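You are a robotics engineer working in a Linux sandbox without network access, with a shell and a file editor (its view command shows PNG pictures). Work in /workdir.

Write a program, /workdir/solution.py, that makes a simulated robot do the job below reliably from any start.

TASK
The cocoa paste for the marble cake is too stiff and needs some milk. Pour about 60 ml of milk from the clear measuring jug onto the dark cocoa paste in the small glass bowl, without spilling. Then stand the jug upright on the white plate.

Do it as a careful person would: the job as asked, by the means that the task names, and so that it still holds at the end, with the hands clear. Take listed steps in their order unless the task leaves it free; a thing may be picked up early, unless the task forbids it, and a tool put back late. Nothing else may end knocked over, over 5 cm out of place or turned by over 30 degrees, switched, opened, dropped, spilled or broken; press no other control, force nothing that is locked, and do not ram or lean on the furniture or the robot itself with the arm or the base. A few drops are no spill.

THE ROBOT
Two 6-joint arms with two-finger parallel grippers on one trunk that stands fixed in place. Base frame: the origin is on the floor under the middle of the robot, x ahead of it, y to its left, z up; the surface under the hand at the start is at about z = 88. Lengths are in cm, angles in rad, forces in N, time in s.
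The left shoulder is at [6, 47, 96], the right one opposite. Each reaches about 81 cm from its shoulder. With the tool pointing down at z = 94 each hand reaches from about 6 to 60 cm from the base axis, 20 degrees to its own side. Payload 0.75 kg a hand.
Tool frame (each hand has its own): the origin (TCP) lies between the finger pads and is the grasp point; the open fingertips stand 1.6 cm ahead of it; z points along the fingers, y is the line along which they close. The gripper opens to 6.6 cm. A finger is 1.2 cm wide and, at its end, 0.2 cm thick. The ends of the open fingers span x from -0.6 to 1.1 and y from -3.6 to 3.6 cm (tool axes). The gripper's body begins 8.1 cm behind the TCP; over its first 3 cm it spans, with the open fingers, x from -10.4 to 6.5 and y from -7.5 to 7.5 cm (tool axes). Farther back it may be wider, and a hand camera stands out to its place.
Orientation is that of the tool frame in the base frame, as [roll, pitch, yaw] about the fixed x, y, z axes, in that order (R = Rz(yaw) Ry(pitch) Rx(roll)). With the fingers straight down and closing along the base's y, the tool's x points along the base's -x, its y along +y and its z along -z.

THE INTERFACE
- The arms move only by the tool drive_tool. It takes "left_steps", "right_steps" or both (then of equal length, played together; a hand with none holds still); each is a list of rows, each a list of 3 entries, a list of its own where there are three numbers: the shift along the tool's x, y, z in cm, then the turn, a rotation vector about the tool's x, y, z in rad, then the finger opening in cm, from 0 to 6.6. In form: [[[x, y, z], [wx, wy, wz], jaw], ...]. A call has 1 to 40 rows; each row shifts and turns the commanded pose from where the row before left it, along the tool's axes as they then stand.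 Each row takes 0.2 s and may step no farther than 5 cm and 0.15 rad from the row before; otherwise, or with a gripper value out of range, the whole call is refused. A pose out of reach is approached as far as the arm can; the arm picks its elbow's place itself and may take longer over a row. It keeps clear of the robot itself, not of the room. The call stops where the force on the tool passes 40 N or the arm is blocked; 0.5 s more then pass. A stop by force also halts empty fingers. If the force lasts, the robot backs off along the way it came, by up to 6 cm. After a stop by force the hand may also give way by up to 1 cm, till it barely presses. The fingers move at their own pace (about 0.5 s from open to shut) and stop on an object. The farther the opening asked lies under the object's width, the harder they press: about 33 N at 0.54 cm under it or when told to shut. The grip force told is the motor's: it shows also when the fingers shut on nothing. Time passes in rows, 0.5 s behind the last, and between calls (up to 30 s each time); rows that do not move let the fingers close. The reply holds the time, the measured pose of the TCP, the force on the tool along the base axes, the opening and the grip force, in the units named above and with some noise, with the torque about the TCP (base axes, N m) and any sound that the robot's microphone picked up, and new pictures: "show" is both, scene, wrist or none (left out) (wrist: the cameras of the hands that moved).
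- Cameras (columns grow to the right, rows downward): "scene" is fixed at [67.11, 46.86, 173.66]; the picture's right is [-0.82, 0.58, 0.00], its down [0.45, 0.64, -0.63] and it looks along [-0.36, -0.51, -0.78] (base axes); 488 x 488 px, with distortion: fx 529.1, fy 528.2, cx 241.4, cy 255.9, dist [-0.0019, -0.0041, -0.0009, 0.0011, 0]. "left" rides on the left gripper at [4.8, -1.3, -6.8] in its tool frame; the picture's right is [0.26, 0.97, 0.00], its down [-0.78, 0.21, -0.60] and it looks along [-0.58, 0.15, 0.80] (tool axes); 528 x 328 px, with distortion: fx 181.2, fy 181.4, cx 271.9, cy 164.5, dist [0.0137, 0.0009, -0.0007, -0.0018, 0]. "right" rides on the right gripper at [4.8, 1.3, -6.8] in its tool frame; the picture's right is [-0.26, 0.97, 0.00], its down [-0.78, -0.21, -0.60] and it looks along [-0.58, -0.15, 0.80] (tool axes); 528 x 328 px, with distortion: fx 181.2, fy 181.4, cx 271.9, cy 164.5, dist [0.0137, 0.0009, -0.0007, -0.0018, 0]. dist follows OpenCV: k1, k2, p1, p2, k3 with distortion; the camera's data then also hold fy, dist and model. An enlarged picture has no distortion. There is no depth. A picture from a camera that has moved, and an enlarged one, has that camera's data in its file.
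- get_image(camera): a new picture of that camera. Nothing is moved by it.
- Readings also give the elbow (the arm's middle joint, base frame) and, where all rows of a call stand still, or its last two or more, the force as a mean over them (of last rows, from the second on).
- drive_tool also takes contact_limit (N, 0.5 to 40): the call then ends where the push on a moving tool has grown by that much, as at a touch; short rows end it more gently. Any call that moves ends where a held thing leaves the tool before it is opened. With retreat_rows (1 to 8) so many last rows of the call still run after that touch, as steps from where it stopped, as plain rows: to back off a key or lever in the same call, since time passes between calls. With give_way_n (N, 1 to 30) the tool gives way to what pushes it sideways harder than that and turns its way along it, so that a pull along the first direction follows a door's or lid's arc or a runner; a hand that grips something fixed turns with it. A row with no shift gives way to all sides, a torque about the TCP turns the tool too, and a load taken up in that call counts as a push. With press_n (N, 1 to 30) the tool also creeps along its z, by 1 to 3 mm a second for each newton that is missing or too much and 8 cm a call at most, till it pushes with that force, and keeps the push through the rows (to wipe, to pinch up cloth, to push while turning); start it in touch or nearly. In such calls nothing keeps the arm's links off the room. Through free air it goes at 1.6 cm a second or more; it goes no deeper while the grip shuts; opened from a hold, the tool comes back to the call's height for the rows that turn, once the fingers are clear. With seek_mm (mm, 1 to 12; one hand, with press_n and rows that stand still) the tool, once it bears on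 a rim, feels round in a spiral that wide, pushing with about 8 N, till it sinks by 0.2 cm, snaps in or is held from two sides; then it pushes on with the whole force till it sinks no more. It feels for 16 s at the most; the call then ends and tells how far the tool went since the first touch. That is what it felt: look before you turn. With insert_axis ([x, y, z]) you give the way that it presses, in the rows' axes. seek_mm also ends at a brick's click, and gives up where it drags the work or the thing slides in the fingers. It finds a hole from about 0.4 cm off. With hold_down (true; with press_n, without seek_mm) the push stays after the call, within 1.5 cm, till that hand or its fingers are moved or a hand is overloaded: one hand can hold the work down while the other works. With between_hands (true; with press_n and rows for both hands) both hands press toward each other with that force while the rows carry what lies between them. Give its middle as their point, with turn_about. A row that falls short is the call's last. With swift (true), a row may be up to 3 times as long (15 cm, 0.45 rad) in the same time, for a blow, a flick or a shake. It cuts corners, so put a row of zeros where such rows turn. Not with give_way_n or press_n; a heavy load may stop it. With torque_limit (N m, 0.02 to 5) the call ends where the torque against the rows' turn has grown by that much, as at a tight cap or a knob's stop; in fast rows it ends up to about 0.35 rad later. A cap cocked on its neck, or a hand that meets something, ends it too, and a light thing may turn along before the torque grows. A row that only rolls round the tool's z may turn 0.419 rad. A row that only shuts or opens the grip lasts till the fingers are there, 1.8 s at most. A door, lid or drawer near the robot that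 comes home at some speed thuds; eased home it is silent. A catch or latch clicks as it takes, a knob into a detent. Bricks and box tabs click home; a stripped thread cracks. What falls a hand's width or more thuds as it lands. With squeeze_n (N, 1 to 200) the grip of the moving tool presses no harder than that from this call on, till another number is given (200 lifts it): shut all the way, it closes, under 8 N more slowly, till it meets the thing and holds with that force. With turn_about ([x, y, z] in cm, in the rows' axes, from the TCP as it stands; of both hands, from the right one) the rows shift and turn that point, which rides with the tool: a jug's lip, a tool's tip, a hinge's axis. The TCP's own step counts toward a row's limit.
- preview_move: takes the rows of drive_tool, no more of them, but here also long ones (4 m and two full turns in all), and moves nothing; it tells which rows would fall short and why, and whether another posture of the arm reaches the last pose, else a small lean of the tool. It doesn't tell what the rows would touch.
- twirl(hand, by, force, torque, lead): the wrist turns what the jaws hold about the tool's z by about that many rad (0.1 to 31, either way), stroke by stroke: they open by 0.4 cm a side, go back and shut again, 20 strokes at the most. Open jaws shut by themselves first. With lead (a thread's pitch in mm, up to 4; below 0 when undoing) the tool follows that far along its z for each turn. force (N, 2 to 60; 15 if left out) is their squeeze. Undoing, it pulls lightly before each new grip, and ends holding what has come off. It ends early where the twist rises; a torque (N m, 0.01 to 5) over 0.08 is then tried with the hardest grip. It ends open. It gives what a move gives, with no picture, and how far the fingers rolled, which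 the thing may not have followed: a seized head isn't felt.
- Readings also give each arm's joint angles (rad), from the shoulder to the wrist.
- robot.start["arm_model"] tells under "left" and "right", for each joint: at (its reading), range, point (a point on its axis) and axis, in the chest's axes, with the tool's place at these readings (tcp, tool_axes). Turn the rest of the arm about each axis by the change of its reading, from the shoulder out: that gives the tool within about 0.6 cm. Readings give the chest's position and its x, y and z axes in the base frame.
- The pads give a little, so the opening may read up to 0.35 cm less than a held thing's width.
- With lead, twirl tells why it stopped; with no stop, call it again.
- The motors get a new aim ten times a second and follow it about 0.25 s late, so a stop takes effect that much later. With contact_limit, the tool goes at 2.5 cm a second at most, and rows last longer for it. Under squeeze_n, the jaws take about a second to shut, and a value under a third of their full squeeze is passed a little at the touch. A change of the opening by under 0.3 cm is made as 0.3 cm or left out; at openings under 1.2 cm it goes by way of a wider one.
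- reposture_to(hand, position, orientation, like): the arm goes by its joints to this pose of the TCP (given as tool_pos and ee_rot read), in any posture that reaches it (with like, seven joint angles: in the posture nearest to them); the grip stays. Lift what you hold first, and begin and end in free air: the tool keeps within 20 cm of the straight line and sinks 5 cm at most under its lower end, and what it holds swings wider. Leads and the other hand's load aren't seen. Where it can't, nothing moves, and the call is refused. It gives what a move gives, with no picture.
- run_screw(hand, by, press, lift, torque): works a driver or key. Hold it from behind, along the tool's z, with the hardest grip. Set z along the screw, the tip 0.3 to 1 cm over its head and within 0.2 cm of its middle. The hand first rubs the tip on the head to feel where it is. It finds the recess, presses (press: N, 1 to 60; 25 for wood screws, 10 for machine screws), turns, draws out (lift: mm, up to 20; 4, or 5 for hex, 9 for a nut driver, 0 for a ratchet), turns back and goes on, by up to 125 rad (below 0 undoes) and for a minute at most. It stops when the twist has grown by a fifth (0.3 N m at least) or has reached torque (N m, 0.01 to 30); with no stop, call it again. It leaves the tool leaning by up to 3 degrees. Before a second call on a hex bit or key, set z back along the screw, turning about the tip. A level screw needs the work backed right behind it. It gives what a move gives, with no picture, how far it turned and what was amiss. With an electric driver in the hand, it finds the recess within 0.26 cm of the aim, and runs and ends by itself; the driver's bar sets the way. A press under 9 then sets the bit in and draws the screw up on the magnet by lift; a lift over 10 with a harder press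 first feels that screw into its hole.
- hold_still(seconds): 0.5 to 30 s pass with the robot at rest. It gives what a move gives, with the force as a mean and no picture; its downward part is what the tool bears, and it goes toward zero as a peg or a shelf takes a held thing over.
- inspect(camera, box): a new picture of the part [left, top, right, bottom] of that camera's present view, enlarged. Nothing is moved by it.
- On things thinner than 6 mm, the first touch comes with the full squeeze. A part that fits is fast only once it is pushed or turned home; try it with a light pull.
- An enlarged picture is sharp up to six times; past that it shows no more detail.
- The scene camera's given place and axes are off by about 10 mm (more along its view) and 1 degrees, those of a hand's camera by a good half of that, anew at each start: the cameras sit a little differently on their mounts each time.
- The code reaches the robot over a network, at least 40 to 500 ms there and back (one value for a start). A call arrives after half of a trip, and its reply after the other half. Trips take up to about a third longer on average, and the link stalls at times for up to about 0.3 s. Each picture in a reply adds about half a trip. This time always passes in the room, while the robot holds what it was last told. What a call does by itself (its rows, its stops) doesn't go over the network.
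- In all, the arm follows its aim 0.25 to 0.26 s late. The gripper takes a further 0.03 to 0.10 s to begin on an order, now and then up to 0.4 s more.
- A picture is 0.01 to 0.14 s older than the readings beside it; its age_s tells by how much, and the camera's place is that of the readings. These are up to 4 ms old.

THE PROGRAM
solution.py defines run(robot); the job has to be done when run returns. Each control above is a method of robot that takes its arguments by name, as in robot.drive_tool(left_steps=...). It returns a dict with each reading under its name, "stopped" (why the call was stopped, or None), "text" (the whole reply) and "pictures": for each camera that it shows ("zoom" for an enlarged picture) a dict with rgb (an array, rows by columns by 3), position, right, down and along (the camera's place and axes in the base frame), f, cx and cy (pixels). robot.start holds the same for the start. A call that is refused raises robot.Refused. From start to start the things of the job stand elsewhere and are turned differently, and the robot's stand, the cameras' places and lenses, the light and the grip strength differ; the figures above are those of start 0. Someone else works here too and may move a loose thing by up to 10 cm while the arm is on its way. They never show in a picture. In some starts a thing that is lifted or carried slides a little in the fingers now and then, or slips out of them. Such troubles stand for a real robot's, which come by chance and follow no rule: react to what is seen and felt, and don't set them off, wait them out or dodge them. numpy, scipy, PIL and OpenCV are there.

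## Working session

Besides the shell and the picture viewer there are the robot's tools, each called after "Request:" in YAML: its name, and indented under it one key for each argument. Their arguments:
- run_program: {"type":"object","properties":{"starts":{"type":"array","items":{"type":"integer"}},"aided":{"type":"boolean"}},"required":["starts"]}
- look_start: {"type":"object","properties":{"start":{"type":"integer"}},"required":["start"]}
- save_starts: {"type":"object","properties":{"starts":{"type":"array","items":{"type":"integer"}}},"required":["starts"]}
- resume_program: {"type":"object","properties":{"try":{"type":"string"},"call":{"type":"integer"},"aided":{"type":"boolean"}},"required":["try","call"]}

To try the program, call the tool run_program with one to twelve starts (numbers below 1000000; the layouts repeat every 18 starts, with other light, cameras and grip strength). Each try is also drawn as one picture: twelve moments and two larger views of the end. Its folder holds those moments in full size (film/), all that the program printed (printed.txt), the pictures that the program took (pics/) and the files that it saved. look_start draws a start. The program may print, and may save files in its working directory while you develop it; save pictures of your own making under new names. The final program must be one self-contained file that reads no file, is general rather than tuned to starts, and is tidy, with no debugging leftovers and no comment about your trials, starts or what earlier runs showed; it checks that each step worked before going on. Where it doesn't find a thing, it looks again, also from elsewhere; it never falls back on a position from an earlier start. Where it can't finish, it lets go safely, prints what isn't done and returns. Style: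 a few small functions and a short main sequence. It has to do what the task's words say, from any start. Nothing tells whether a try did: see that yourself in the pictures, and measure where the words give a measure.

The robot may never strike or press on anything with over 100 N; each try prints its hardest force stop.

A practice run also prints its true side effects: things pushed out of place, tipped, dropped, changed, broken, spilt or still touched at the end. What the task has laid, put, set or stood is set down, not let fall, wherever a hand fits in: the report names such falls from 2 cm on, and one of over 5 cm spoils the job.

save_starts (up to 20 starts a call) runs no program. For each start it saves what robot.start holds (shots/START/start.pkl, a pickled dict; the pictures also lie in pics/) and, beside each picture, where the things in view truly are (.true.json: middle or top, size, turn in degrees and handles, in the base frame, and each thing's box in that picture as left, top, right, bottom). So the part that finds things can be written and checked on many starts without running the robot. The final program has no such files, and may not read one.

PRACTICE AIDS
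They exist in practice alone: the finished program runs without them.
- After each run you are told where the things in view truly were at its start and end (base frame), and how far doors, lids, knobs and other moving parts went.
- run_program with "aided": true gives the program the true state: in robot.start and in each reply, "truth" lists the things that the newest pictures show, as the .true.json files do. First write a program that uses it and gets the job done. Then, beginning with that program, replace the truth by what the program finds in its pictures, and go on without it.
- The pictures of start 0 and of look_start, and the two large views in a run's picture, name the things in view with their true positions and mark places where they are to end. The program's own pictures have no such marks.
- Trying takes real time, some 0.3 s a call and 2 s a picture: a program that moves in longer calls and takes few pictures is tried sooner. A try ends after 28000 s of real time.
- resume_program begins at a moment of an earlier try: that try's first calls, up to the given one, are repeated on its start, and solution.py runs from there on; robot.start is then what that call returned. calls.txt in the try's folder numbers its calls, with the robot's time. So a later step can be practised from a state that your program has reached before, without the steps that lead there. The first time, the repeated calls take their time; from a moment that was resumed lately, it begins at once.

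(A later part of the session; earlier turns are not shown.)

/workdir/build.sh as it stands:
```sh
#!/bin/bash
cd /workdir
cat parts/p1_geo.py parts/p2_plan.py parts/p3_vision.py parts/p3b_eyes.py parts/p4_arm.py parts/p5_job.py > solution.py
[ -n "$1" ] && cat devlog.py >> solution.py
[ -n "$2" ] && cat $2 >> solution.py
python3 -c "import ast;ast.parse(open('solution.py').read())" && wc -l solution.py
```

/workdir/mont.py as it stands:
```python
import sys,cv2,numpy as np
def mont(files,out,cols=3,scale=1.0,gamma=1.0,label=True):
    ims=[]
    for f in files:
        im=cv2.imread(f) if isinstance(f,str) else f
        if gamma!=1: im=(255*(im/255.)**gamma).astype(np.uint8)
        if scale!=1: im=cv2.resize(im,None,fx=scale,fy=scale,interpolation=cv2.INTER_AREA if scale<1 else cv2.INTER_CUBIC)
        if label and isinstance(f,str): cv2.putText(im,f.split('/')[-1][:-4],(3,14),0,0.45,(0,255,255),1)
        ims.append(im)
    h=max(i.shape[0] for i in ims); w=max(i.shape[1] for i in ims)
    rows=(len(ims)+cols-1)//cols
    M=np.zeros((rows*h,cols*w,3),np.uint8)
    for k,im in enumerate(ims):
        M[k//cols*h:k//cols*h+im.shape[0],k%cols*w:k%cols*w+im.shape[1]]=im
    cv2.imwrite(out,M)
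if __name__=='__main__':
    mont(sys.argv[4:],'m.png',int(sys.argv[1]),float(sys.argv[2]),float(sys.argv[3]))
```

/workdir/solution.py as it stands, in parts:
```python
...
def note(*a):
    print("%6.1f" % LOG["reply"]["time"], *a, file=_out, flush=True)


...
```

View /workdir/m.png

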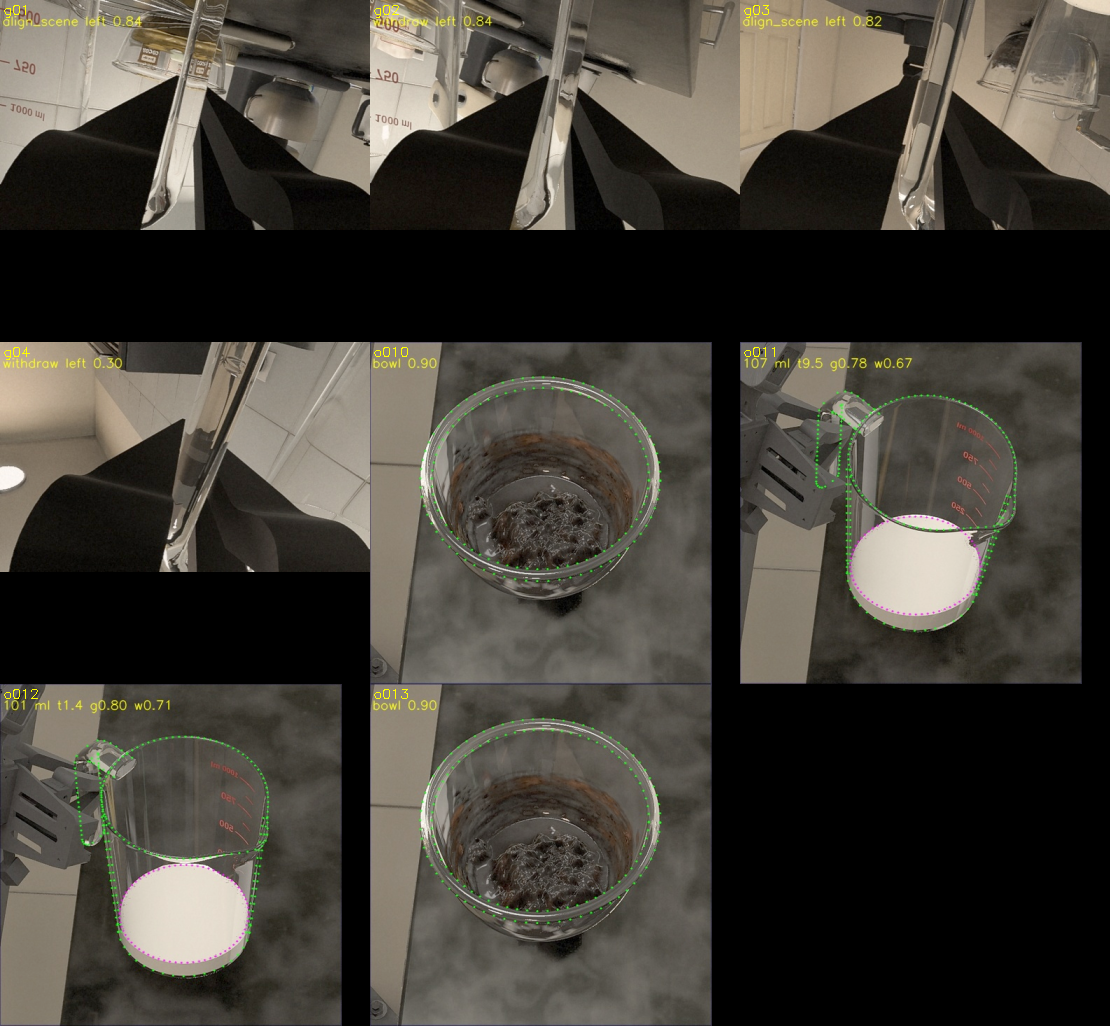

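```bash
cd /workdir && ./build.sh && awk 'length>120{print FNR": "length}' solution.py; grep -c "note(\|pickle\|open(" solution.py; md5sum solution.py
```

```text
1186 solution.py
0
e5e3db5108d8dbabe6b5f1f016ac6f84  solution.py
```

Request:
run_program:
  starts: [5016,5017,5018,5019,5020,5021,5022,5023,5024,5025,5026,5027]

```text
start 5016: the program ran to its end; ended at 404 s after 232 calls; force stops 0; side effects: none; picture: runs/045_start5016/film.png
truly, at the start (base frame, cm): measuring jug middle [48.3, 9.7, 95.2], turned 89.0 degrees; small glass bowl middle [42.9, -12.0, 92.5], turned -16.0 degrees; side plate middle [69.0, 21.0, 89.0], turned -90.0 degrees; oven glove middle [40.7, -71.9, 89.4], turned -86.0 degrees
truly, at the end (base frame, cm): measuring jug middle [67.6, 19.9, 95.9], turned -141.0 degrees; small glass bowl middle [42.9, -12.0, 92.5], turned -16.0 degrees; side plate middle [69.0, 21.0, 89.0], turned -90.0 degrees; kitchen scale tare button middle [46.6, 79.2, 89.9], slid to -0.0 (shut 0.0, open 0.2); kitchen scale middle [55.0, 85.0, 88.9], turned -88.0 degrees
truly, parts that move: kitchen scale tare button slides from 0 (shut) to 2 (open) mm: -0 at the start, -0 to -0 on the way, -0 at the end; baking cupboard drawer slides from 0 (shut) to 475 (open) mm: 0 at the start, 0 to 0 on the way, 0 at the end
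Poured 64 ml.

start 5017: the program ran to its end; ended at 254 s after 146 calls; force stops 0; side effects: none; picture: runs/045_start5017/film.png
truly, at the start (base frame, cm): measuring jug middle [31.9, 14.0, 95.2], turned 73.0 degrees; small glass bowl middle [42.8, -9.6, 92.5], turned 155.0 degrees; side plate middle [64.0, 16.0, 89.0], turned -90.0 degrees; oven glove middle [35.7, -76.9, 89.4], turned -86.0 degrees; whisk middle [53.5, 36.0, 90.7], turned -87.0 degrees; pastry brush middle [63.0, -44.5, 88.6], turned -2.0 degrees
truly, at the end (base frame, cm): measuring jug middle [63.0, 15.5, 95.9], turned -149.0 degrees; small glass bowl middle [42.8, -9.6, 92.5], turned 155.0 degrees; side plate middle [64.0, 16.0, 89.0], turned -90.0 degrees; kitchen scale tare button middle [41.6, 74.2, 89.9], slid to -0.0 (shut 0.0, open 0.2); kitchen scale middle [50.0, 80.0, 88.9], turned -88.0 degrees
truly, parts that move: kitchen scale tare button slides from 0 (shut) to 2 (open) mm: -0 at the start, -0 to -0 on the way, -0 at the end; baking cupboard drawer slides from 0 (shut) to 475 (open) mm: 0 at the start, 0 to 0 on the way, 0 at the end
Poured 57 ml.

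start 5018: the program ran to its end; ended at 410 s after 203 calls; force stops 0; side effects: none; picture: runs/045_start5018/film.png
truly, at the start (base frame, cm): measuring jug middle [43.6, 17.4, 95.2], turned -174.0 degrees; small glass bowl middle [56.3, -18.0, 92.5], turned -143.0 degrees; side plate middle [69.0, 11.0, 89.0], turned -90.0 degrees
truly, at the end (base frame, cm): measuring jug middle [67.7, 10.5, 95.9], turned -152.0 degrees; small glass bowl middle [56.3, -18.0, 92.5], turned -143.0 degrees; side plate middle [69.0, 11.0, 89.0], turned -90.0 degrees; kitchen scale tare button middle [46.6, 69.2, 89.9], slid to -0.0 (shut 0.0, open 0.2); kitchen scale middle [55.0, 75.0, 88.9], turned -88.0 degrees
truly, parts that move: kitchen scale tare button slides from 0 (shut) to 2 (open) mm: -0 at the start, -0 to -0 on the way, -0 at the end; baking cupboard drawer slides from 0 (shut) to 475 (open) mm: 0 at the start, 0 to 0 on the way, 0 at the end
Poured 59 ml.

start 5019: the program ran to its end; ended at 256 s after 145 calls; force stops 0; side effects: none; picture: runs/045_start5019/film.png
truly, at the start (base frame, cm): measuring jug middle [36.9, 4.9, 95.2], turned -80.0 degrees; small glass bowl middle [37.0, -19.1, 92.5], turned 4.0 degrees; side plate middle [64.0, 6.0, 89.0], turned -90.0 degrees; whisk middle [53.5, 26.0, 90.7], turned -87.0 degrees
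truly, at the end (base frame, cm): measuring jug middle [62.9, 5.5, 95.9], turned -150.0 degrees; small glass bowl middle [37.0, -19.1, 92.5], turned 4.0 degrees; side plate middle [64.0, 6.0, 89.0], turned -90.0 degrees; oven glove middle [35.7, -86.9, 89.4], turned -86.0 degrees; kitchen scale tare button middle [41.6, 64.2, 89.9], slid to -0.0 (shut 0.0, open 0.2); kitchen scale middle [50.0, 70.0, 88.9], turned -88.0 degrees
truly, parts that move: kitchen scale tare button slides from 0 (shut) to 2 (open) mm: -0 at the start, -0 to -0 on the way, -0 at the end; baking cupboard drawer slides from 0 (shut) to 475 (open) mm: 0 at the start, 0 to 0 on the way, 0 at the end
Poured 60 ml.

start 5020: the program ran to its end; ended at 363 s after 200 calls; force stops 0; side effects: none; picture: runs/045_start5020/film.png
truly, at the start (base frame, cm): measuring jug middle [35.2, 15.1, 95.2], turned -115.0 degrees; small glass bowl middle [34.3, -14.3, 92.5], turned 122.0 degrees; side plate middle [64.0, 16.0, 89.0], turned -90.0 degrees; oven glove middle [35.7, -76.9, 89.4], turned -86.0 degrees; whisk middle [53.5, 36.0, 90.7], turned -87.0 degrees; pastry brush middle [63.0, -44.5, 88.6], turned -2.0 degrees
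truly, at the end (base frame, cm): measuring jug middle [62.3, 14.4, 95.9], turned -147.0 degrees; small glass bowl middle [34.3, -14.3, 92.5], turned 122.0 degrees; side plate middle [64.0, 16.0, 89.0], turned -90.0 degrees; oven glove middle [35.7, -76.9, 89.4], turned -86.0 degrees; kitchen scale tare button middle [41.6, 74.2, 89.9], slid to -0.0 (shut 0.0, open 0.2); kitchen scale middle [50.0, 80.0, 88.9], turned -88.0 degrees
truly, parts that move: kitchen scale tare button slides from 0 (shut) to 2 (open) mm: -0 at the start, -0 to -0 on the way, -0 at the end; baking cupboard drawer slides from 0 (shut) to 475 (open) mm: 0 at the start, 0 to 0 on the way, 0 at the end
Poured 61 ml.

start 5021: the program ran to its end; ended at 349 s after 191 calls; force stops 0; side effects: none; picture: runs/045_start5021/film.png
truly, at the start (base frame, cm): measuring jug middle [38.1, 9.8, 95.2], turned 22.0 degrees; small glass bowl middle [38.9, -21.7, 92.5], turned 159.0 degrees; side plate middle [64.0, 6.0, 89.0], turned -90.0 degrees; whisk middle [53.5, 26.0, 90.7], turned -87.0 degrees
truly, at the end (base frame, cm): measuring jug middle [62.6, 5.9, 95.9], turned -149.0 degrees; small glass bowl middle [38.9, -21.7, 92.5], turned 159.0 degrees; side plate middle [64.0, 6.0, 89.0], turned -90.0 degrees; oven glove middle [35.7, -86.9, 89.4], turned -86.0 degrees; kitchen scale tare button middle [41.6, 64.2, 89.9], slid to -0.0 (shut 0.0, open 0.2); kitchen scale middle [50.0, 70.0, 88.9], turned -88.0 degrees
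truly, parts that move: kitchen scale tare button slides from 0 (shut) to 2 (open) mm: -0 at the start, -0 to -0 on the way, -0 at the end; top tool cabinet drawer slides from 0 (shut) to 475 (open) mm: 0 at the start, 0 to 0 on the way, 0 at the end; baking cupboard drawer slides from 0 (shut) to 475 (open) mm: 0 at the start, 0 to 0 on the way, 0 at the end
Poured 60 ml.

start 5022: the program ran to its end; ended at 510 s after 235 calls; force stops 0; side effects: none; picture: runs/045_start5022/film.png
truly, at the start (base frame, cm): measuring jug middle [39.1, 23.6, 95.2], turned 83.0 degrees; small glass bowl middle [46.6, -14.2, 92.5], turned -17.0 degrees; side plate middle [64.0, 16.0, 89.0], turned -90.0 degrees; oven glove middle [35.7, -76.9, 89.4], turned -86.0 degrees; pastry brush middle [63.0, -44.5, 88.6], turned -2.0 degrees
truly, at the end (base frame, cm): measuring jug middle [63.0, 15.4, 95.9], turned -149.0 degrees; small glass bowl middle [46.6, -14.2, 92.5], turned -17.0 degrees; side plate middle [64.0, 16.0, 89.0], turned -90.0 degrees; oven glove middle [35.7, -76.9, 89.4], turned -86.0 degrees; kitchen scale tare button middle [41.6, 74.2, 89.9], slid to -0.0 (shut 0.0, open 0.2); kitchen scale middle [50.0, 80.0, 88.9], turned -88.0 degrees
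truly, parts that move: kitchen scale tare button slides from 0 (shut) to 2 (open) mm: -0 at the start, -0 to -0 on the way, -0 at the end; top tool cabinet drawer slides from 0 (shut) to 475 (open) mm: 0 at the start, 0 to 0 on the way, 0 at the end; baking cupboard drawer slides from 0 (shut) to 475 (open) mm: 0 at the start, 0 to 0 on the way, 0 at the end
Poured 61 ml.

start 5023: the program ran to its end; ended at 406 s after 191 calls; force stops 0; side effects: none; picture: runs/045_start5023/film.png
truly, at the start (base frame, cm): measuring jug middle [39.9, 2.5, 95.2], turned 78.0 degrees; small glass bowl middle [35.6, -20.4, 92.5], turned -79.0 degrees; side plate middle [64.0, 6.0, 89.0], turned -90.0 degrees; whisk middle [53.5, 26.0, 90.7], turned -87.0 degrees
truly, at the end (base frame, cm): measuring jug middle [62.7, 4.9, 95.9], turned -153.0 degrees; small glass bowl middle [35.6, -20.4, 92.5], turned -79.0 degrees; side plate middle [64.0, 6.0, 89.0], turned -90.0 degrees; kitchen scale tare button middle [41.6, 64.2, 89.9], slid to -0.0 (shut 0.0, open 0.2); kitchen scale middle [50.0, 70.0, 88.9], turned -88.0 degrees
truly, parts that move: kitchen scale tare button slides from 0 (shut) to 2 (open) mm: -0 at the start, -0 to -0 on the way, -0 at the end; baking cupboard drawer slides from 0 (shut) to 475 (open) mm: 0 at the start, 0 to 0 on the way, 0 at the end
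Poured 61 ml.

start 5024: the program ran to its end; ended at 250 s after 137 calls; force stops 0; side effects: none; picture: runs/045_start5024/film.png
truly, at the start (base frame, cm): measuring jug middle [36.5, -5.5, 95.2], turned -176.0 degrees; small glass bowl middle [51.4, -30.8, 92.5], turned -74.0 degrees; side plate middle [64.0, 1.0, 89.0], turned -90.0 degrees; kitchen scale tare button middle [41.6, 59.2, 89.9], slid to -0.0 (shut 0.0, open 0.2); kitchen scale middle [50.0, 65.0, 88.9], turned -88.0 degrees; whisk middle [53.5, 21.0, 90.7], turned -87.0 degrees
truly, at the end (base frame, cm): measuring jug middle [62.7, -0.2, 95.9], turned -152.0 degrees; small glass bowl middle [51.4, -30.8, 92.5], turned -74.0 degrees; side plate middle [64.0, 1.0, 89.0], turned -90.0 degrees; oven glove middle [35.7, -91.9, 89.4], turned -86.0 degrees; kitchen scale tare button middle [41.6, 59.2, 89.9], slid to -0.0 (shut 0.0, open 0.2); kitchen scale middle [50.0, 65.0, 88.9], turned -88.0 degrees
truly, parts that move: kitchen scale tare button slides from 0 (shut) to 2 (open) mm: -0 at the start, -0 to -0 on the way, -0 at the end; baking cupboard drawer slides from 0 (shut) to 475 (open) mm: 0 at the start, 0 to 0 on the way, 0 at the end
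Poured 60 ml.

start 5025: the program ran to its end; ended at 293 s after 165 calls; force stops 0; side effects: none; picture: runs/045_start5025/film.png
truly, at the start (base frame, cm): measuring jug middle [36.0, -6.7, 95.2], turned -3.0 degrees; small glass bowl middle [49.5, -28.8, 92.5], turned -111.0 degrees; side plate middle [64.0, 1.0, 89.0], turned -90.0 degrees; kitchen scale tare button middle [41.6, 59.2, 89.9], slid to -0.0 (shut 0.0, open 0.2); kitchen scale middle [50.0, 65.0, 88.9], turned -88.0 degrees; whisk middle [53.5, 21.0, 90.7], turned -87.0 degrees
truly, at the end (base frame, cm): measuring jug middle [62.5, 1.6, 95.9], turned 158.0 degrees; small glass bowl middle [49.5, -28.8, 92.5], turned -111.0 degrees; side plate middle [64.0, 1.0, 89.0], turned -90.0 degrees; kitchen scale tare button middle [41.6, 59.2, 89.9], slid to -0.0 (shut 0.0, open 0.2)
truly, parts that move: kitchen scale tare button slides from 0 (shut) to 2 (open) mm: -0 at the start, -0 to -0 on the way, -0 at the end; baking cupboard drawer slides from 0 (shut) to 475 (open) mm: 0 at the start, 0 to 0 on the way, 0 at the end
Poured 57 ml.

start 5026: the program ran to its end; ended at 291 s after 137 calls; force stops 0; side effects: none; picture: runs/045_start5026/film.png
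truly, at the start (base frame, cm): measuring jug middle [36.0, 18.0, 95.2], turned 84.0 degrees; small glass bowl middle [38.8, -5.3, 92.5], turned -178.0 degrees; side plate middle [64.0, 6.0, 89.0], turned -90.0 degrees; whisk middle [53.5, 26.0, 90.7], turned -87.0 degrees; loaf tin middle [65.5, -44.5, 91.5], turned 2.0 degrees; pastry brush middle [63.0, -54.5, 88.6], turned -2.0 degrees
truly, at the end (base frame, cm): measuring jug middle [62.5, 4.7, 95.9], turned -152.0 degrees; small glass bowl middle [38.8, -5.3, 92.5], turned -178.0 degrees; side plate middle [64.0, 6.0, 89.0], turned -90.0 degrees; kitchen scale tare button middle [41.6, 64.2, 89.9], slid to -0.0 (shut 0.0, open 0.2); kitchen scale middle [50.0, 70.0, 88.9], turned -88.0 degrees
truly, parts that move: kitchen scale tare button slides from 0 (shut) to 2 (open) mm: -0 at the start, -0 to -0 on the way, -0 at the end; top tool cabinet drawer slides from 0 (shut) to 475 (open) mm: 0 at the start, 0 to 0 on the way, 0 at the end; baking cupboard drawer slides from 0 (shut) to 475 (open) mm: 0 at the start, 0 to 0 on the way, 0 at the end
Trying again: the jug has slid in the fingers.
Poured 64 ml.

start 5027: the program ran to its end; ended at 376 s after 185 calls; force stops 0; side effects: none; picture: runs/045_start5027/film.png
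truly, at the start (base frame, cm): measuring jug middle [37.2, 11.7, 95.2], turned -173.0 degrees; small glass bowl middle [44.0, -9.8, 92.5], turned -45.0 degrees; side plate middle [69.0, 11.0, 89.0], turned -90.0 degrees; oven glove middle [40.7, -81.9, 89.4], turned -86.0 degrees
truly, at the end (base frame, cm): measuring jug middle [68.1, 10.5, 95.9], turned -155.0 degrees; small glass bowl middle [44.0, -9.8, 92.5], turned -45.0 degrees; side plate middle [69.0, 11.0, 89.0], turned -90.0 degrees; oven glove middle [40.7, -81.9, 89.4], turned -86.0 degrees; kitchen scale middle [55.0, 75.0, 88.9], turned -88.0 degrees
truly, parts that move: baking cupboard drawer slides from 0 (shut) to 475 (open) mm: 0 at the start, 0 to 0 on the way, 0 at the end; oven door turns from 0 (shut) to 88 (open) degrees: -0 at the start, -0 to -0 on the way, -0 at the end; top tool cabinet drawer slides from 0 (shut) to 475 (open) mm: 0 at the start, 0 to 0 on the way, 0 at the end
Trying again: the jug has slid in the fingers.
Poured 62 ml.
```

```bash
cd /workdir && cat > ends.py <<'EOF'
import sys,glob,cv2,json,numpy as np
from mont import mont
ims=[]
for d in sorted(glob.glob('runs/'+sys.argv[1])):
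    im=cv2.imread(d+'/film.png')[600:1000,120:520].copy()
    cv2.putText(im,d.split('start')[-1],(3,20),0,0.7,(0,255,255),2); ims.append(im)
mont(ims,'m.png',4,1.0,0.8)
EOF
python3 ends.py '045*'; cp m.png ends.png; ls runs/045_start5016/pics | tail -4; cat runs/045_start5016/pics/$(ls runs/045_start5016/pics | grep json | tail -1)
```

```text
253_zoom.json
253_zoom.png
267_zoom.json
267_zoom.png
{"position": [38.61, -66.26, 176.93], "right": [0.9992, -0.0405, 0.0], "down": [-0.0291, -0.7176, -0.6958], "along": [0.0282, 0.6953, -0.7182], "f": 2372.6, "cx": -295.7, "cy": 378.3, "age_s": 0.112}
```

View /workdir/ends.png

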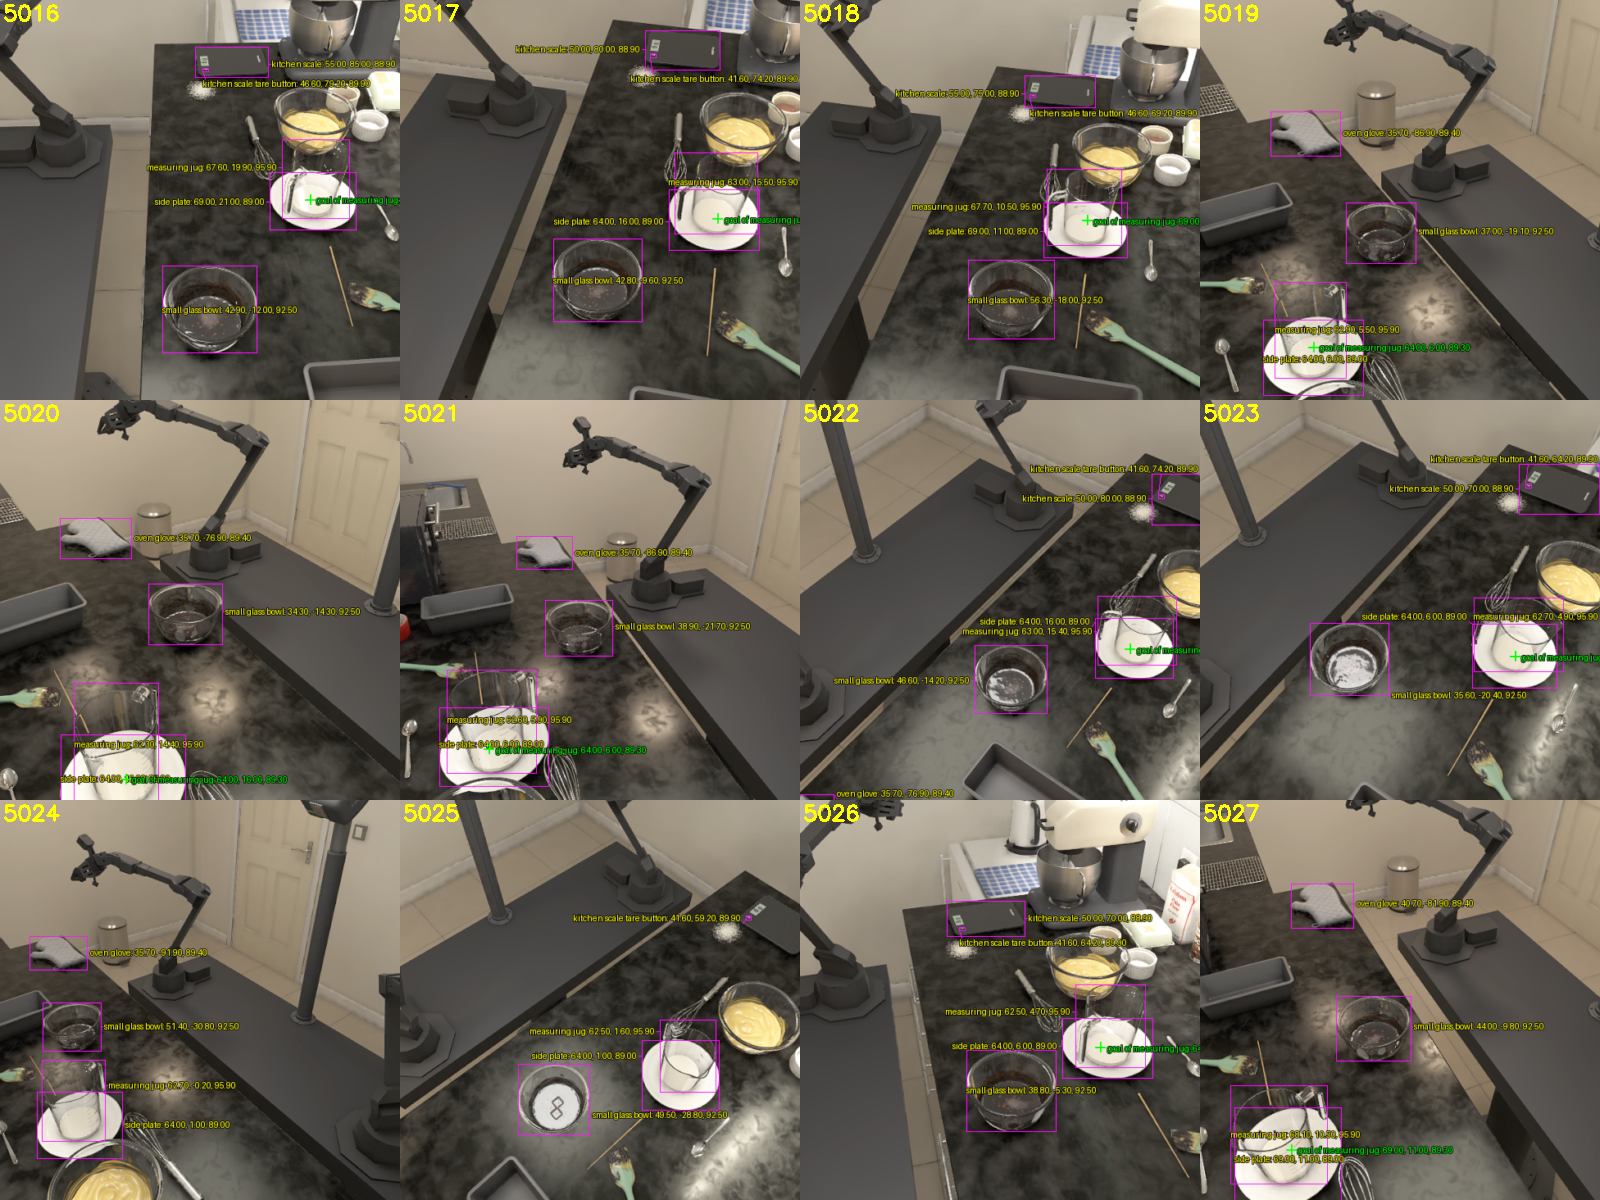

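Request:
run_program:
  starts: [70008,70009,70010,70011,70012,70013,70014,70015,70016,70017,70018,70019]

```text
start 70008: the program ran to its end; ended at 309 s after 149 calls; force stops 0; side effects: none; picture: runs/046_start70008/film.png
truly, at the start (base frame, cm): measuring jug middle [37.2, 6.9, 95.2], turned -75.0 degrees; small glass bowl middle [38.1, -19.5, 92.5], turned 71.0 degrees; side plate middle [64.0, 6.0, 89.0], turned -90.0 degrees; kitchen scale tare button middle [41.6, 64.2, 89.9], slid to -0.0 (shut 0.0, open 0.2); whisk middle [53.5, 26.0, 90.7], turned -87.0 degrees; kitchen scale middle [50.0, 70.0, 88.9], turned -88.0 degrees
truly, at the end (base frame, cm): measuring jug middle [63.0, 5.9, 95.9], turned -150.0 degrees; small glass bowl middle [38.1, -19.5, 92.5], turned 71.0 degrees; side plate middle [64.0, 6.0, 89.0], turned -90.0 degrees; oven glove middle [35.7, -86.9, 89.4], turned -86.0 degrees; kitchen scale tare button middle [41.6, 64.2, 89.9], slid to -0.0 (shut 0.0, open 0.2); kitchen scale middle [50.0, 70.0, 88.9], turned -88.0 degrees
truly, parts that move: kitchen scale tare button slides from 0 (shut) to 2 (open) mm: -0 at the start, -0 to -0 on the way, -0 at the end; baking cupboard drawer slides from 0 (shut) to 475 (open) mm: 0 at the start, 0 to 0 on the way, 0 at the end
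Poured 61 ml.

start 70009: the program ran to its end; ended at 346 s after 196 calls; force stops 0; side effects: none; picture: runs/046_start70009/film.png
truly, at the start (base frame, cm): measuring jug middle [31.4, 13.4, 95.2], turned -176.0 degrees; small glass bowl middle [43.4, -16.3, 92.5], turned -173.0 degrees; side plate middle [64.0, 6.0, 89.0], turned -90.0 degrees; whisk middle [53.5, 26.0, 90.7], turned -87.0 degrees; loaf tin middle [65.5, -44.5, 91.5], turned 2.0 degrees; pastry brush middle [63.0, -54.5, 88.6], turned -2.0 degrees
truly, at the end (base frame, cm): measuring jug middle [62.9, 4.5, 95.9], turned -152.0 degrees; small glass bowl middle [43.4, -16.3, 92.5], turned -173.0 degrees; side plate middle [64.0, 6.0, 89.0], turned -90.0 degrees; kitchen scale tare button middle [41.6, 64.2, 89.9], slid to -0.0 (shut 0.0, open 0.2); kitchen scale middle [50.0, 70.0, 88.9], turned -88.0 degrees
truly, parts that move: kitchen scale tare button slides from 0 (shut) to 2 (open) mm: -0 at the start, -0 to -0 on the way, -0 at the end; baking cupboard drawer slides from 0 (shut) to 475 (open) mm: 0 at the start, 0 to 0 on the way, 0 at the end
Poured 62 ml.

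start 70010: the program ran to its end; ended at 298 s after 171 calls; force stops 0; side effects: none; picture: runs/046_start70010/film.png
truly, at the start (base frame, cm): measuring jug middle [38.6, 16.0, 95.2], turned 110.0 degrees; small glass bowl middle [34.4, -10.6, 92.5], turned 127.0 degrees; side plate middle [64.0, 11.0, 89.0], turned -90.0 degrees; whisk middle [53.5, 31.0, 90.7], turned -87.0 degrees; pastry brush middle [63.0, -49.5, 88.6], turned -2.0 degrees; oven glove middle [35.7, -81.9, 89.4], turned -86.0 degrees; loaf tin middle [65.5, -39.5, 91.5], turned 2.0 degrees
truly, at the end (base frame, cm): measuring jug middle [62.9, 10.6, 95.9], turned -149.0 degrees; small glass bowl middle [34.4, -10.6, 92.5], turned 127.0 degrees; side plate middle [64.0, 11.0, 89.0], turned -90.0 degrees; kitchen scale tare button middle [41.6, 69.2, 89.9], slid to -0.0 (shut 0.0, open 0.2); kitchen scale middle [50.0, 75.0, 88.9], turned -88.0 degrees
truly, parts that move: kitchen scale tare button slides from 0 (shut) to 2 (open) mm: -0 at the start, -0 to -0 on the way, -0 at the end; baking cupboard drawer slides from 0 (shut) to 475 (open) mm: 0 at the start, 0 to 0 on the way, 0 at the end; top tool cabinet drawer slides from 0 (shut) to 475 (open) mm: 0 at the start, 0 to 0 on the way, 0 at the end
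Trying again: the jug has slid in the fingers.
Poured 58 ml.

start 70011: the program ran to its end; ended at 387 s after 207 calls; force stops 0; side effects: none; picture: runs/046_start70011/film.png
truly, at the start (base frame, cm): measuring jug middle [44.3, 11.1, 95.2], turned 92.0 degrees; small glass bowl middle [42.7, -14.7, 92.5], turned -102.0 degrees; side plate middle [64.0, 16.0, 89.0], turned -90.0 degrees; oven glove middle [35.7, -76.9, 89.4], turned -86.0 degrees; pastry brush middle [63.0, -44.5, 88.6], turned -2.0 degrees
truly, at the end (base frame, cm): measuring jug middle [62.9, 15.4, 95.9], turned -158.0 degrees; small glass bowl middle [42.7, -14.7, 92.5], turned -102.0 degrees; side plate middle [64.0, 16.0, 89.0], turned -90.0 degrees; kitchen scale tare button middle [41.6, 74.2, 89.9], slid to -0.0 (shut 0.0, open 0.2); kitchen scale middle [50.0, 80.0, 88.9], turned -88.0 degrees
truly, parts that move: kitchen scale tare button slides from 0 (shut) to 2 (open) mm: -0 at the start, -0 to -0 on the way, -0 at the end; baking cupboard drawer slides from 0 (shut) to 475 (open) mm: 0 at the start, 0 to 0 on the way, 0 at the end
Poured 67 ml.

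start 70012: the program ran to its end; ended at 366 s after 195 calls; force stops 0; side effects: none; picture: runs/046_start70012/film.png
truly, at the start (base frame, cm): measuring jug middle [33.7, 11.8, 95.2], turned -97.0 degrees; small glass bowl middle [32.7, -21.1, 92.5], turned -81.0 degrees; side plate middle [64.0, 6.0, 89.0], turned -90.0 degrees; whisk middle [53.5, 26.0, 90.7], turned -87.0 degrees; kitchen scale middle [50.0, 70.0, 88.9], turned -88.0 degrees
truly, at the end (base frame, cm): measuring jug middle [62.8, 5.7, 95.9], turned -148.0 degrees; small glass bowl middle [32.7, -21.1, 92.5], turned -81.0 degrees; side plate middle [64.0, 6.0, 89.0], turned -90.0 degrees; oven glove middle [35.6, -86.9, 89.4], turned -86.0 degrees; kitchen scale middle [50.0, 70.0, 88.9], turned -88.0 degrees
truly, parts that move: baking cupboard drawer slides from 0 (shut) to 475 (open) mm: 0 at the start, 0 to 0 on the way, 0 at the end; top tool cabinet drawer slides from 0 (shut) to 475 (open) mm: 0 at the start, 0 to 0 on the way, 0 at the end; kitchen scale tare button slides from 0 (shut) to 2 (open) mm: -0 at the start, -0 to -0 on the way, -0 at the end; oven door turns from 0 (shut) to 88 (open) degrees: -0 at the start, -0 to -0 on the way, -0 at the end
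Trying again: the jug has slid in the fingers.
Poured 62 ml.

start 70013: the program ran to its end; ended at 175 s after 105 calls; force stops 0; side effects: none; picture: runs/046_start70013/film.png
truly, at the start (base frame, cm): measuring jug middle [40.3, 14.3, 95.2], turned -97.0 degrees; small glass bowl middle [40.2, -6.8, 92.5], turned -172.0 degrees; side plate middle [64.0, 11.0, 89.0], turned -90.0 degrees; oven glove middle [35.7, -81.9, 89.4], turned -86.0 degrees; pastry brush middle [63.0, -49.5, 88.6], turned -2.0 degrees; loaf tin middle [65.5, -39.5, 91.5], turned 2.0 degrees; whisk middle [53.5, 31.0, 90.7], turned -87.0 degrees
truly, at the end (base frame, cm): measuring jug middle [62.9, 10.4, 95.9], turned -150.0 degrees; small glass bowl middle [40.2, -6.8, 92.5], turned -172.0 degrees; side plate middle [64.0, 11.0, 89.0], turned -90.0 degrees; kitchen scale tare button middle [41.6, 69.2, 89.9], slid to -0.0 (shut 0.0, open 0.2); kitchen scale middle [50.0, 75.0, 88.9], turned -88.0 degrees
truly, parts that move: kitchen scale tare button slides from 0 (shut) to 2 (open) mm: -0 at the start, -0 to -0 on the way, -0 at the end; baking cupboard drawer slides from 0 (shut) to 475 (open) mm: 0 at the start, 0 to 0 on the way, 0 at the end
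Poured 62 ml.

start 70014: the program ran to its end; ended at 379 s after 179 calls; force stops 0; side effects: none; picture: runs/046_start70014/film.png
truly, at the start (base frame, cm): measuring jug middle [48.3, 9.7, 95.2], turned 89.0 degrees; small glass bowl middle [42.9, -12.0, 92.5], turned -16.0 degrees; side plate middle [69.0, 21.0, 89.0], turned -90.0 degrees
truly, at the end (base frame, cm): measuring jug middle [67.8, 20.4, 95.9], turned -140.0 degrees; small glass bowl middle [42.9, -12.0, 92.5], turned -16.0 degrees; side plate middle [69.0, 21.0, 89.0], turned -90.0 degrees; oven glove middle [40.7, -71.9, 89.4], turned -86.0 degrees; kitchen scale tare button middle [46.6, 79.2, 89.9], slid to -0.0 (shut 0.0, open 0.2)
truly, parts that move: kitchen scale tare button slides from 0 (shut) to 2 (open) mm: -0 at the start, -0 to -0 on the way, -0 at the end; baking cupboard drawer slides from 0 (shut) to 475 (open) mm: 0 at the start, 0 to 0 on the way, 0 at the end
Poured 63 ml.

start 70015: the program ran to its end; ended at 267 s after 142 calls; force stops 0; side effects: none; picture: runs/046_start70015/film.png
truly, at the start (base frame, cm): measuring jug middle [31.9, 14.0, 95.2], turned 73.0 degrees; small glass bowl middle [42.8, -9.6, 92.5], turned 155.0 degrees; side plate middle [64.0, 16.0, 89.0], turned -90.0 degrees; oven glove middle [35.7, -76.9, 89.4], turned -86.0 degrees; pastry brush middle [63.0, -44.5, 88.6], turned -2.0 degrees
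truly, at the end (base frame, cm): measuring jug middle [63.0, 15.8, 95.9], turned -147.0 degrees; small glass bowl middle [42.8, -9.6, 92.5], turned 155.0 degrees; side plate middle [64.0, 16.0, 89.0], turned -90.0 degrees; kitchen scale tare button middle [41.6, 74.2, 89.9], slid to -0.0 (shut 0.0, open 0.2); kitchen scale middle [50.0, 80.0, 88.9], turned -88.0 degrees
truly, parts that move: kitchen scale tare button slides from 0 (shut) to 2 (open) mm: -0 at the start, -0 to -0 on the way, -0 at the end; baking cupboard drawer slides from 0 (shut) to 475 (open) mm: 0 at the start, 0 to 0 on the way, 0 at the end
Poured 60 ml.

start 70016: the program ran to its end; ended at 252 s after 136 calls; force stops 0; side effects: none; picture: runs/046_start70016/film.png
truly, at the start (base frame, cm): measuring jug middle [43.6, 17.4, 95.2], turned -174.0 degrees; small glass bowl middle [56.3, -18.0, 92.5], turned -143.0 degrees; side plate middle [69.0, 11.0, 89.0], turned -90.0 degrees
truly, at the end (base frame, cm): measuring jug middle [67.5, 10.4, 95.9], turned -149.0 degrees; small glass bowl middle [56.3, -18.0, 92.5], turned -143.0 degrees; side plate middle [69.0, 11.0, 89.0], turned -90.0 degrees; oven glove middle [40.7, -81.9, 89.4], turned -86.0 degrees; kitchen scale tare button middle [46.6, 69.2, 89.9], slid to -0.0 (shut 0.0, open 0.2)
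truly, parts that move: kitchen scale tare button slides from 0 (shut) to 2 (open) mm: -0 at the start, -0 to -0 on the way, -0 at the end; baking cupboard drawer slides from 0 (shut) to 475 (open) mm: 0 at the start, 0 to 0 on the way, 0 at the end
Poured 58 ml.

start 70017: the program ran to its end; ended at 259 s after 145 calls; force stops 0; side effects: none; picture: runs/046_start70017/film.png
truly, at the start (base frame, cm): measuring jug middle [36.9, 4.9, 95.2], turned -80.0 degrees; small glass bowl middle [37.0, -19.1, 92.5], turned 4.0 degrees; side plate middle [64.0, 6.0, 89.0], turned -90.0 degrees; whisk middle [53.5, 26.0, 90.7], turned -87.0 degrees
truly, at the end (base frame, cm): measuring jug middle [62.5, 6.0, 95.9], turned -164.0 degrees; small glass bowl middle [37.0, -19.1, 92.5], turned 4.0 degrees; side plate middle [64.0, 6.0, 89.0], turned -90.0 degrees; kitchen scale tare button middle [41.6, 64.2, 89.9], slid to -0.0 (shut 0.0, open 0.2); kitchen scale middle [50.0, 70.0, 88.9], turned -88.0 degrees
truly, parts that move: kitchen scale tare button slides from 0 (shut) to 2 (open) mm: -0 at the start, -0 to -0 on the way, -0 at the end; baking cupboard drawer slides from 0 (shut) to 475 (open) mm: 0 at the start, 0 to 0 on the way, 0 at the end
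Poured 59 ml.

start 70018: the program ran to its end; ended at 520 s after 253 calls; force stops 0; side effects: none; picture: runs/046_start70018/film.png
truly, at the start (base frame, cm): measuring jug middle [35.2, 15.1, 95.2], turned -115.0 degrees; small glass bowl middle [34.3, -14.3, 92.5], turned 122.0 degrees; side plate middle [64.0, 16.0, 89.0], turned -90.0 degrees; oven glove middle [35.7, -76.9, 89.4], turned -86.0 degrees; whisk middle [53.5, 36.0, 90.7], turned -87.0 degrees; pastry brush middle [63.0, -44.5, 88.6], turned -2.0 degrees
truly, at the end (base frame, cm): measuring jug middle [62.7, 14.9, 95.9], turned -149.0 degrees; small glass bowl middle [34.3, -14.3, 92.5], turned 122.0 degrees; side plate middle [64.0, 16.0, 89.0], turned -90.0 degrees; oven glove middle [35.7, -76.9, 89.4], turned -86.0 degrees; kitchen scale tare button middle [41.6, 74.2, 89.9], slid to -0.0 (shut 0.0, open 0.2); kitchen scale middle [50.0, 80.0, 88.9], turned -88.0 degrees
truly, parts that move: kitchen scale tare button slides from 0 (shut) to 2 (open) mm: -0 at the start, -0 to -0 on the way, -0 at the end; oven door turns from 0 (shut) to 88 (open) degrees: -0 at the start, -0 to -0 on the way, -0 at the end; oven temperature dial turns from 0 (shut) to 270 (open) degrees: 0 at the start, 0 to 0 on the way, 0 at the end; oven timer dial turns from 0 (shut) to 270 (open) degrees: 0 at the start, 0 to 0 on the way, 0 at the end
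Trying again: the jug has slid in the fingers.
Poured 61 ml.
Trying again: the jug has not come down.

start 70019: the program ran to its end; ended at 340 s after 182 calls; force stops 0; side effects: none; picture: runs/046_start70019/film.png
truly, at the start (base frame, cm): measuring jug middle [38.1, 9.8, 95.2], turned 22.0 degrees; small glass bowl middle [38.9, -21.7, 92.5], turned 159.0 degrees; side plate middle [64.0, 6.0, 89.0], turned -90.0 degrees; whisk middle [53.5, 26.0, 90.7], turned -87.0 degrees
truly, at the end (base frame, cm): measuring jug middle [62.9, 5.4, 95.9], turned -149.0 degrees; small glass bowl middle [38.9, -21.7, 92.5], turned 159.0 degrees; side plate middle [64.0, 6.0, 89.0], turned -90.0 degrees; kitchen scale tare button middle [41.6, 64.2, 89.9], slid to -0.0 (shut 0.0, open 0.2); kitchen scale middle [50.0, 70.0, 88.9], turned -88.0 degrees
truly, parts that move: kitchen scale tare button slides from 0 (shut) to 2 (open) mm: -0 at the start, -0 to -0 on the way, -0 at the end; top tool cabinet drawer slides from 0 (shut) to 475 (open) mm: 0 at the start, 0 to 0 on the way, 0 at the end; baking cupboard drawer slides from 0 (shut) to 475 (open) mm: 0 at the start, 0 to 0 on the way, 0 at the end
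Poured 58 ml.
```

```bash
cd /workdir && python3 ends.py '046*'; cp m.png ends.png; awk '$2>330' runs/046_start70018/calls.txt | awk '{printf "%s:%s:%s ", $1,$2,substr($4,1,3)}'; echo; ls runs/046_start70018/pics | grep png | tail -32 | tr '\n' ' '
```

```text
161:330.7:dri 162:339.7:dri 163:341.1:dri 164:341.4:ins 165:342.3:ins 166:345.3:dri 167:345.6:ins 168:347.6:ins 169:352.4:dri 170:352.7:ins 171:354.8:dri 172:356.2:dri 173:357.6:dri 174:359.0:dri 175:360.5:dri 176:362.5:dri 177:362.8:ins 178:364.2:ins 179:367.4:dri 180:373.4:dri 181:375.6:dri 182:375.9:ins 183:376.8:ins 184:380.2:dri 185:381.8:dri 186:382.1:ins 187:384.3:dri 188:386.1:dri 189:387.6:dri 190:388.8:dri 191:389.1:ins 192:390.3:ins 193:393.4:dri 194:399.8:dri 195:402.0:dri 196:402.3:ins 197:406.0:dri 198:406.4:ins 199:408.8:dri 200:410.6:dri 201:411.8:dri 202:413.1:dri 203:415.1:dri 204:416.1:rep 205:418.5:dri 206:422.4:dri 207:431.2:dri 208:431.8:ins 209:432.6:ins 210:433.4:ins 211:434.8:ins 212:438.2:dri 213:447.2:dri 214:448.2:dri 215:448.5:ins 216:449.3:ins 217:451.8:dri 218:452.1:ins 219:453.5:ins 220:457.9:dri 221:458.2:ins 222:460.3:dri 223:461.5:dri 224:461.8:ins 225:463.8:dri 226:465.3:dri 227:466.6:dri 228:467.8:dri 229:469.3:dri 230:470.7:dri 231:472.7:dri 232:473.0:ins 233:474.3:ins 234:477.9:dri 235:483.9:dri 236:486.1:dri 237:486.5:ins 238:487.2:ins 239:490.6:dri 240:490.9:ins 241:493.3:dri 242:495.1:dri 243:496.5:dri 244:497.7:dri 245:498.9:dri 246:500.2:dri 247:502.0:dri 248:503.0:rep 249:505.4:dri 250:510.2:dri 251:511.8:dri 252:519.1:dri 253:519.4:ins 
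191_zoom.png 192_zoom.png 197_zoom.png 198_zoom.png 200_zoom.png 201_zoom.png 203_zoom.png 211_zoom.png 212_zoom.png 216_zoom.png 217_zoom.png 221_zoom.png 226_zoom.png 227_zoom.png 232_zoom.png 234_zoom.png 245_zoom.png 246_zoom.png 247_zoom.png 248_zoom.png 253_zoom.png 254_zoom.png 256_zoom.png 257_zoom.png 259_zoom.png 262_zoom.png 271_zoom.png 272_zoom.png 276_zoom.png 277_zoom.png 279_zoom.png 293_zoom.png 
```

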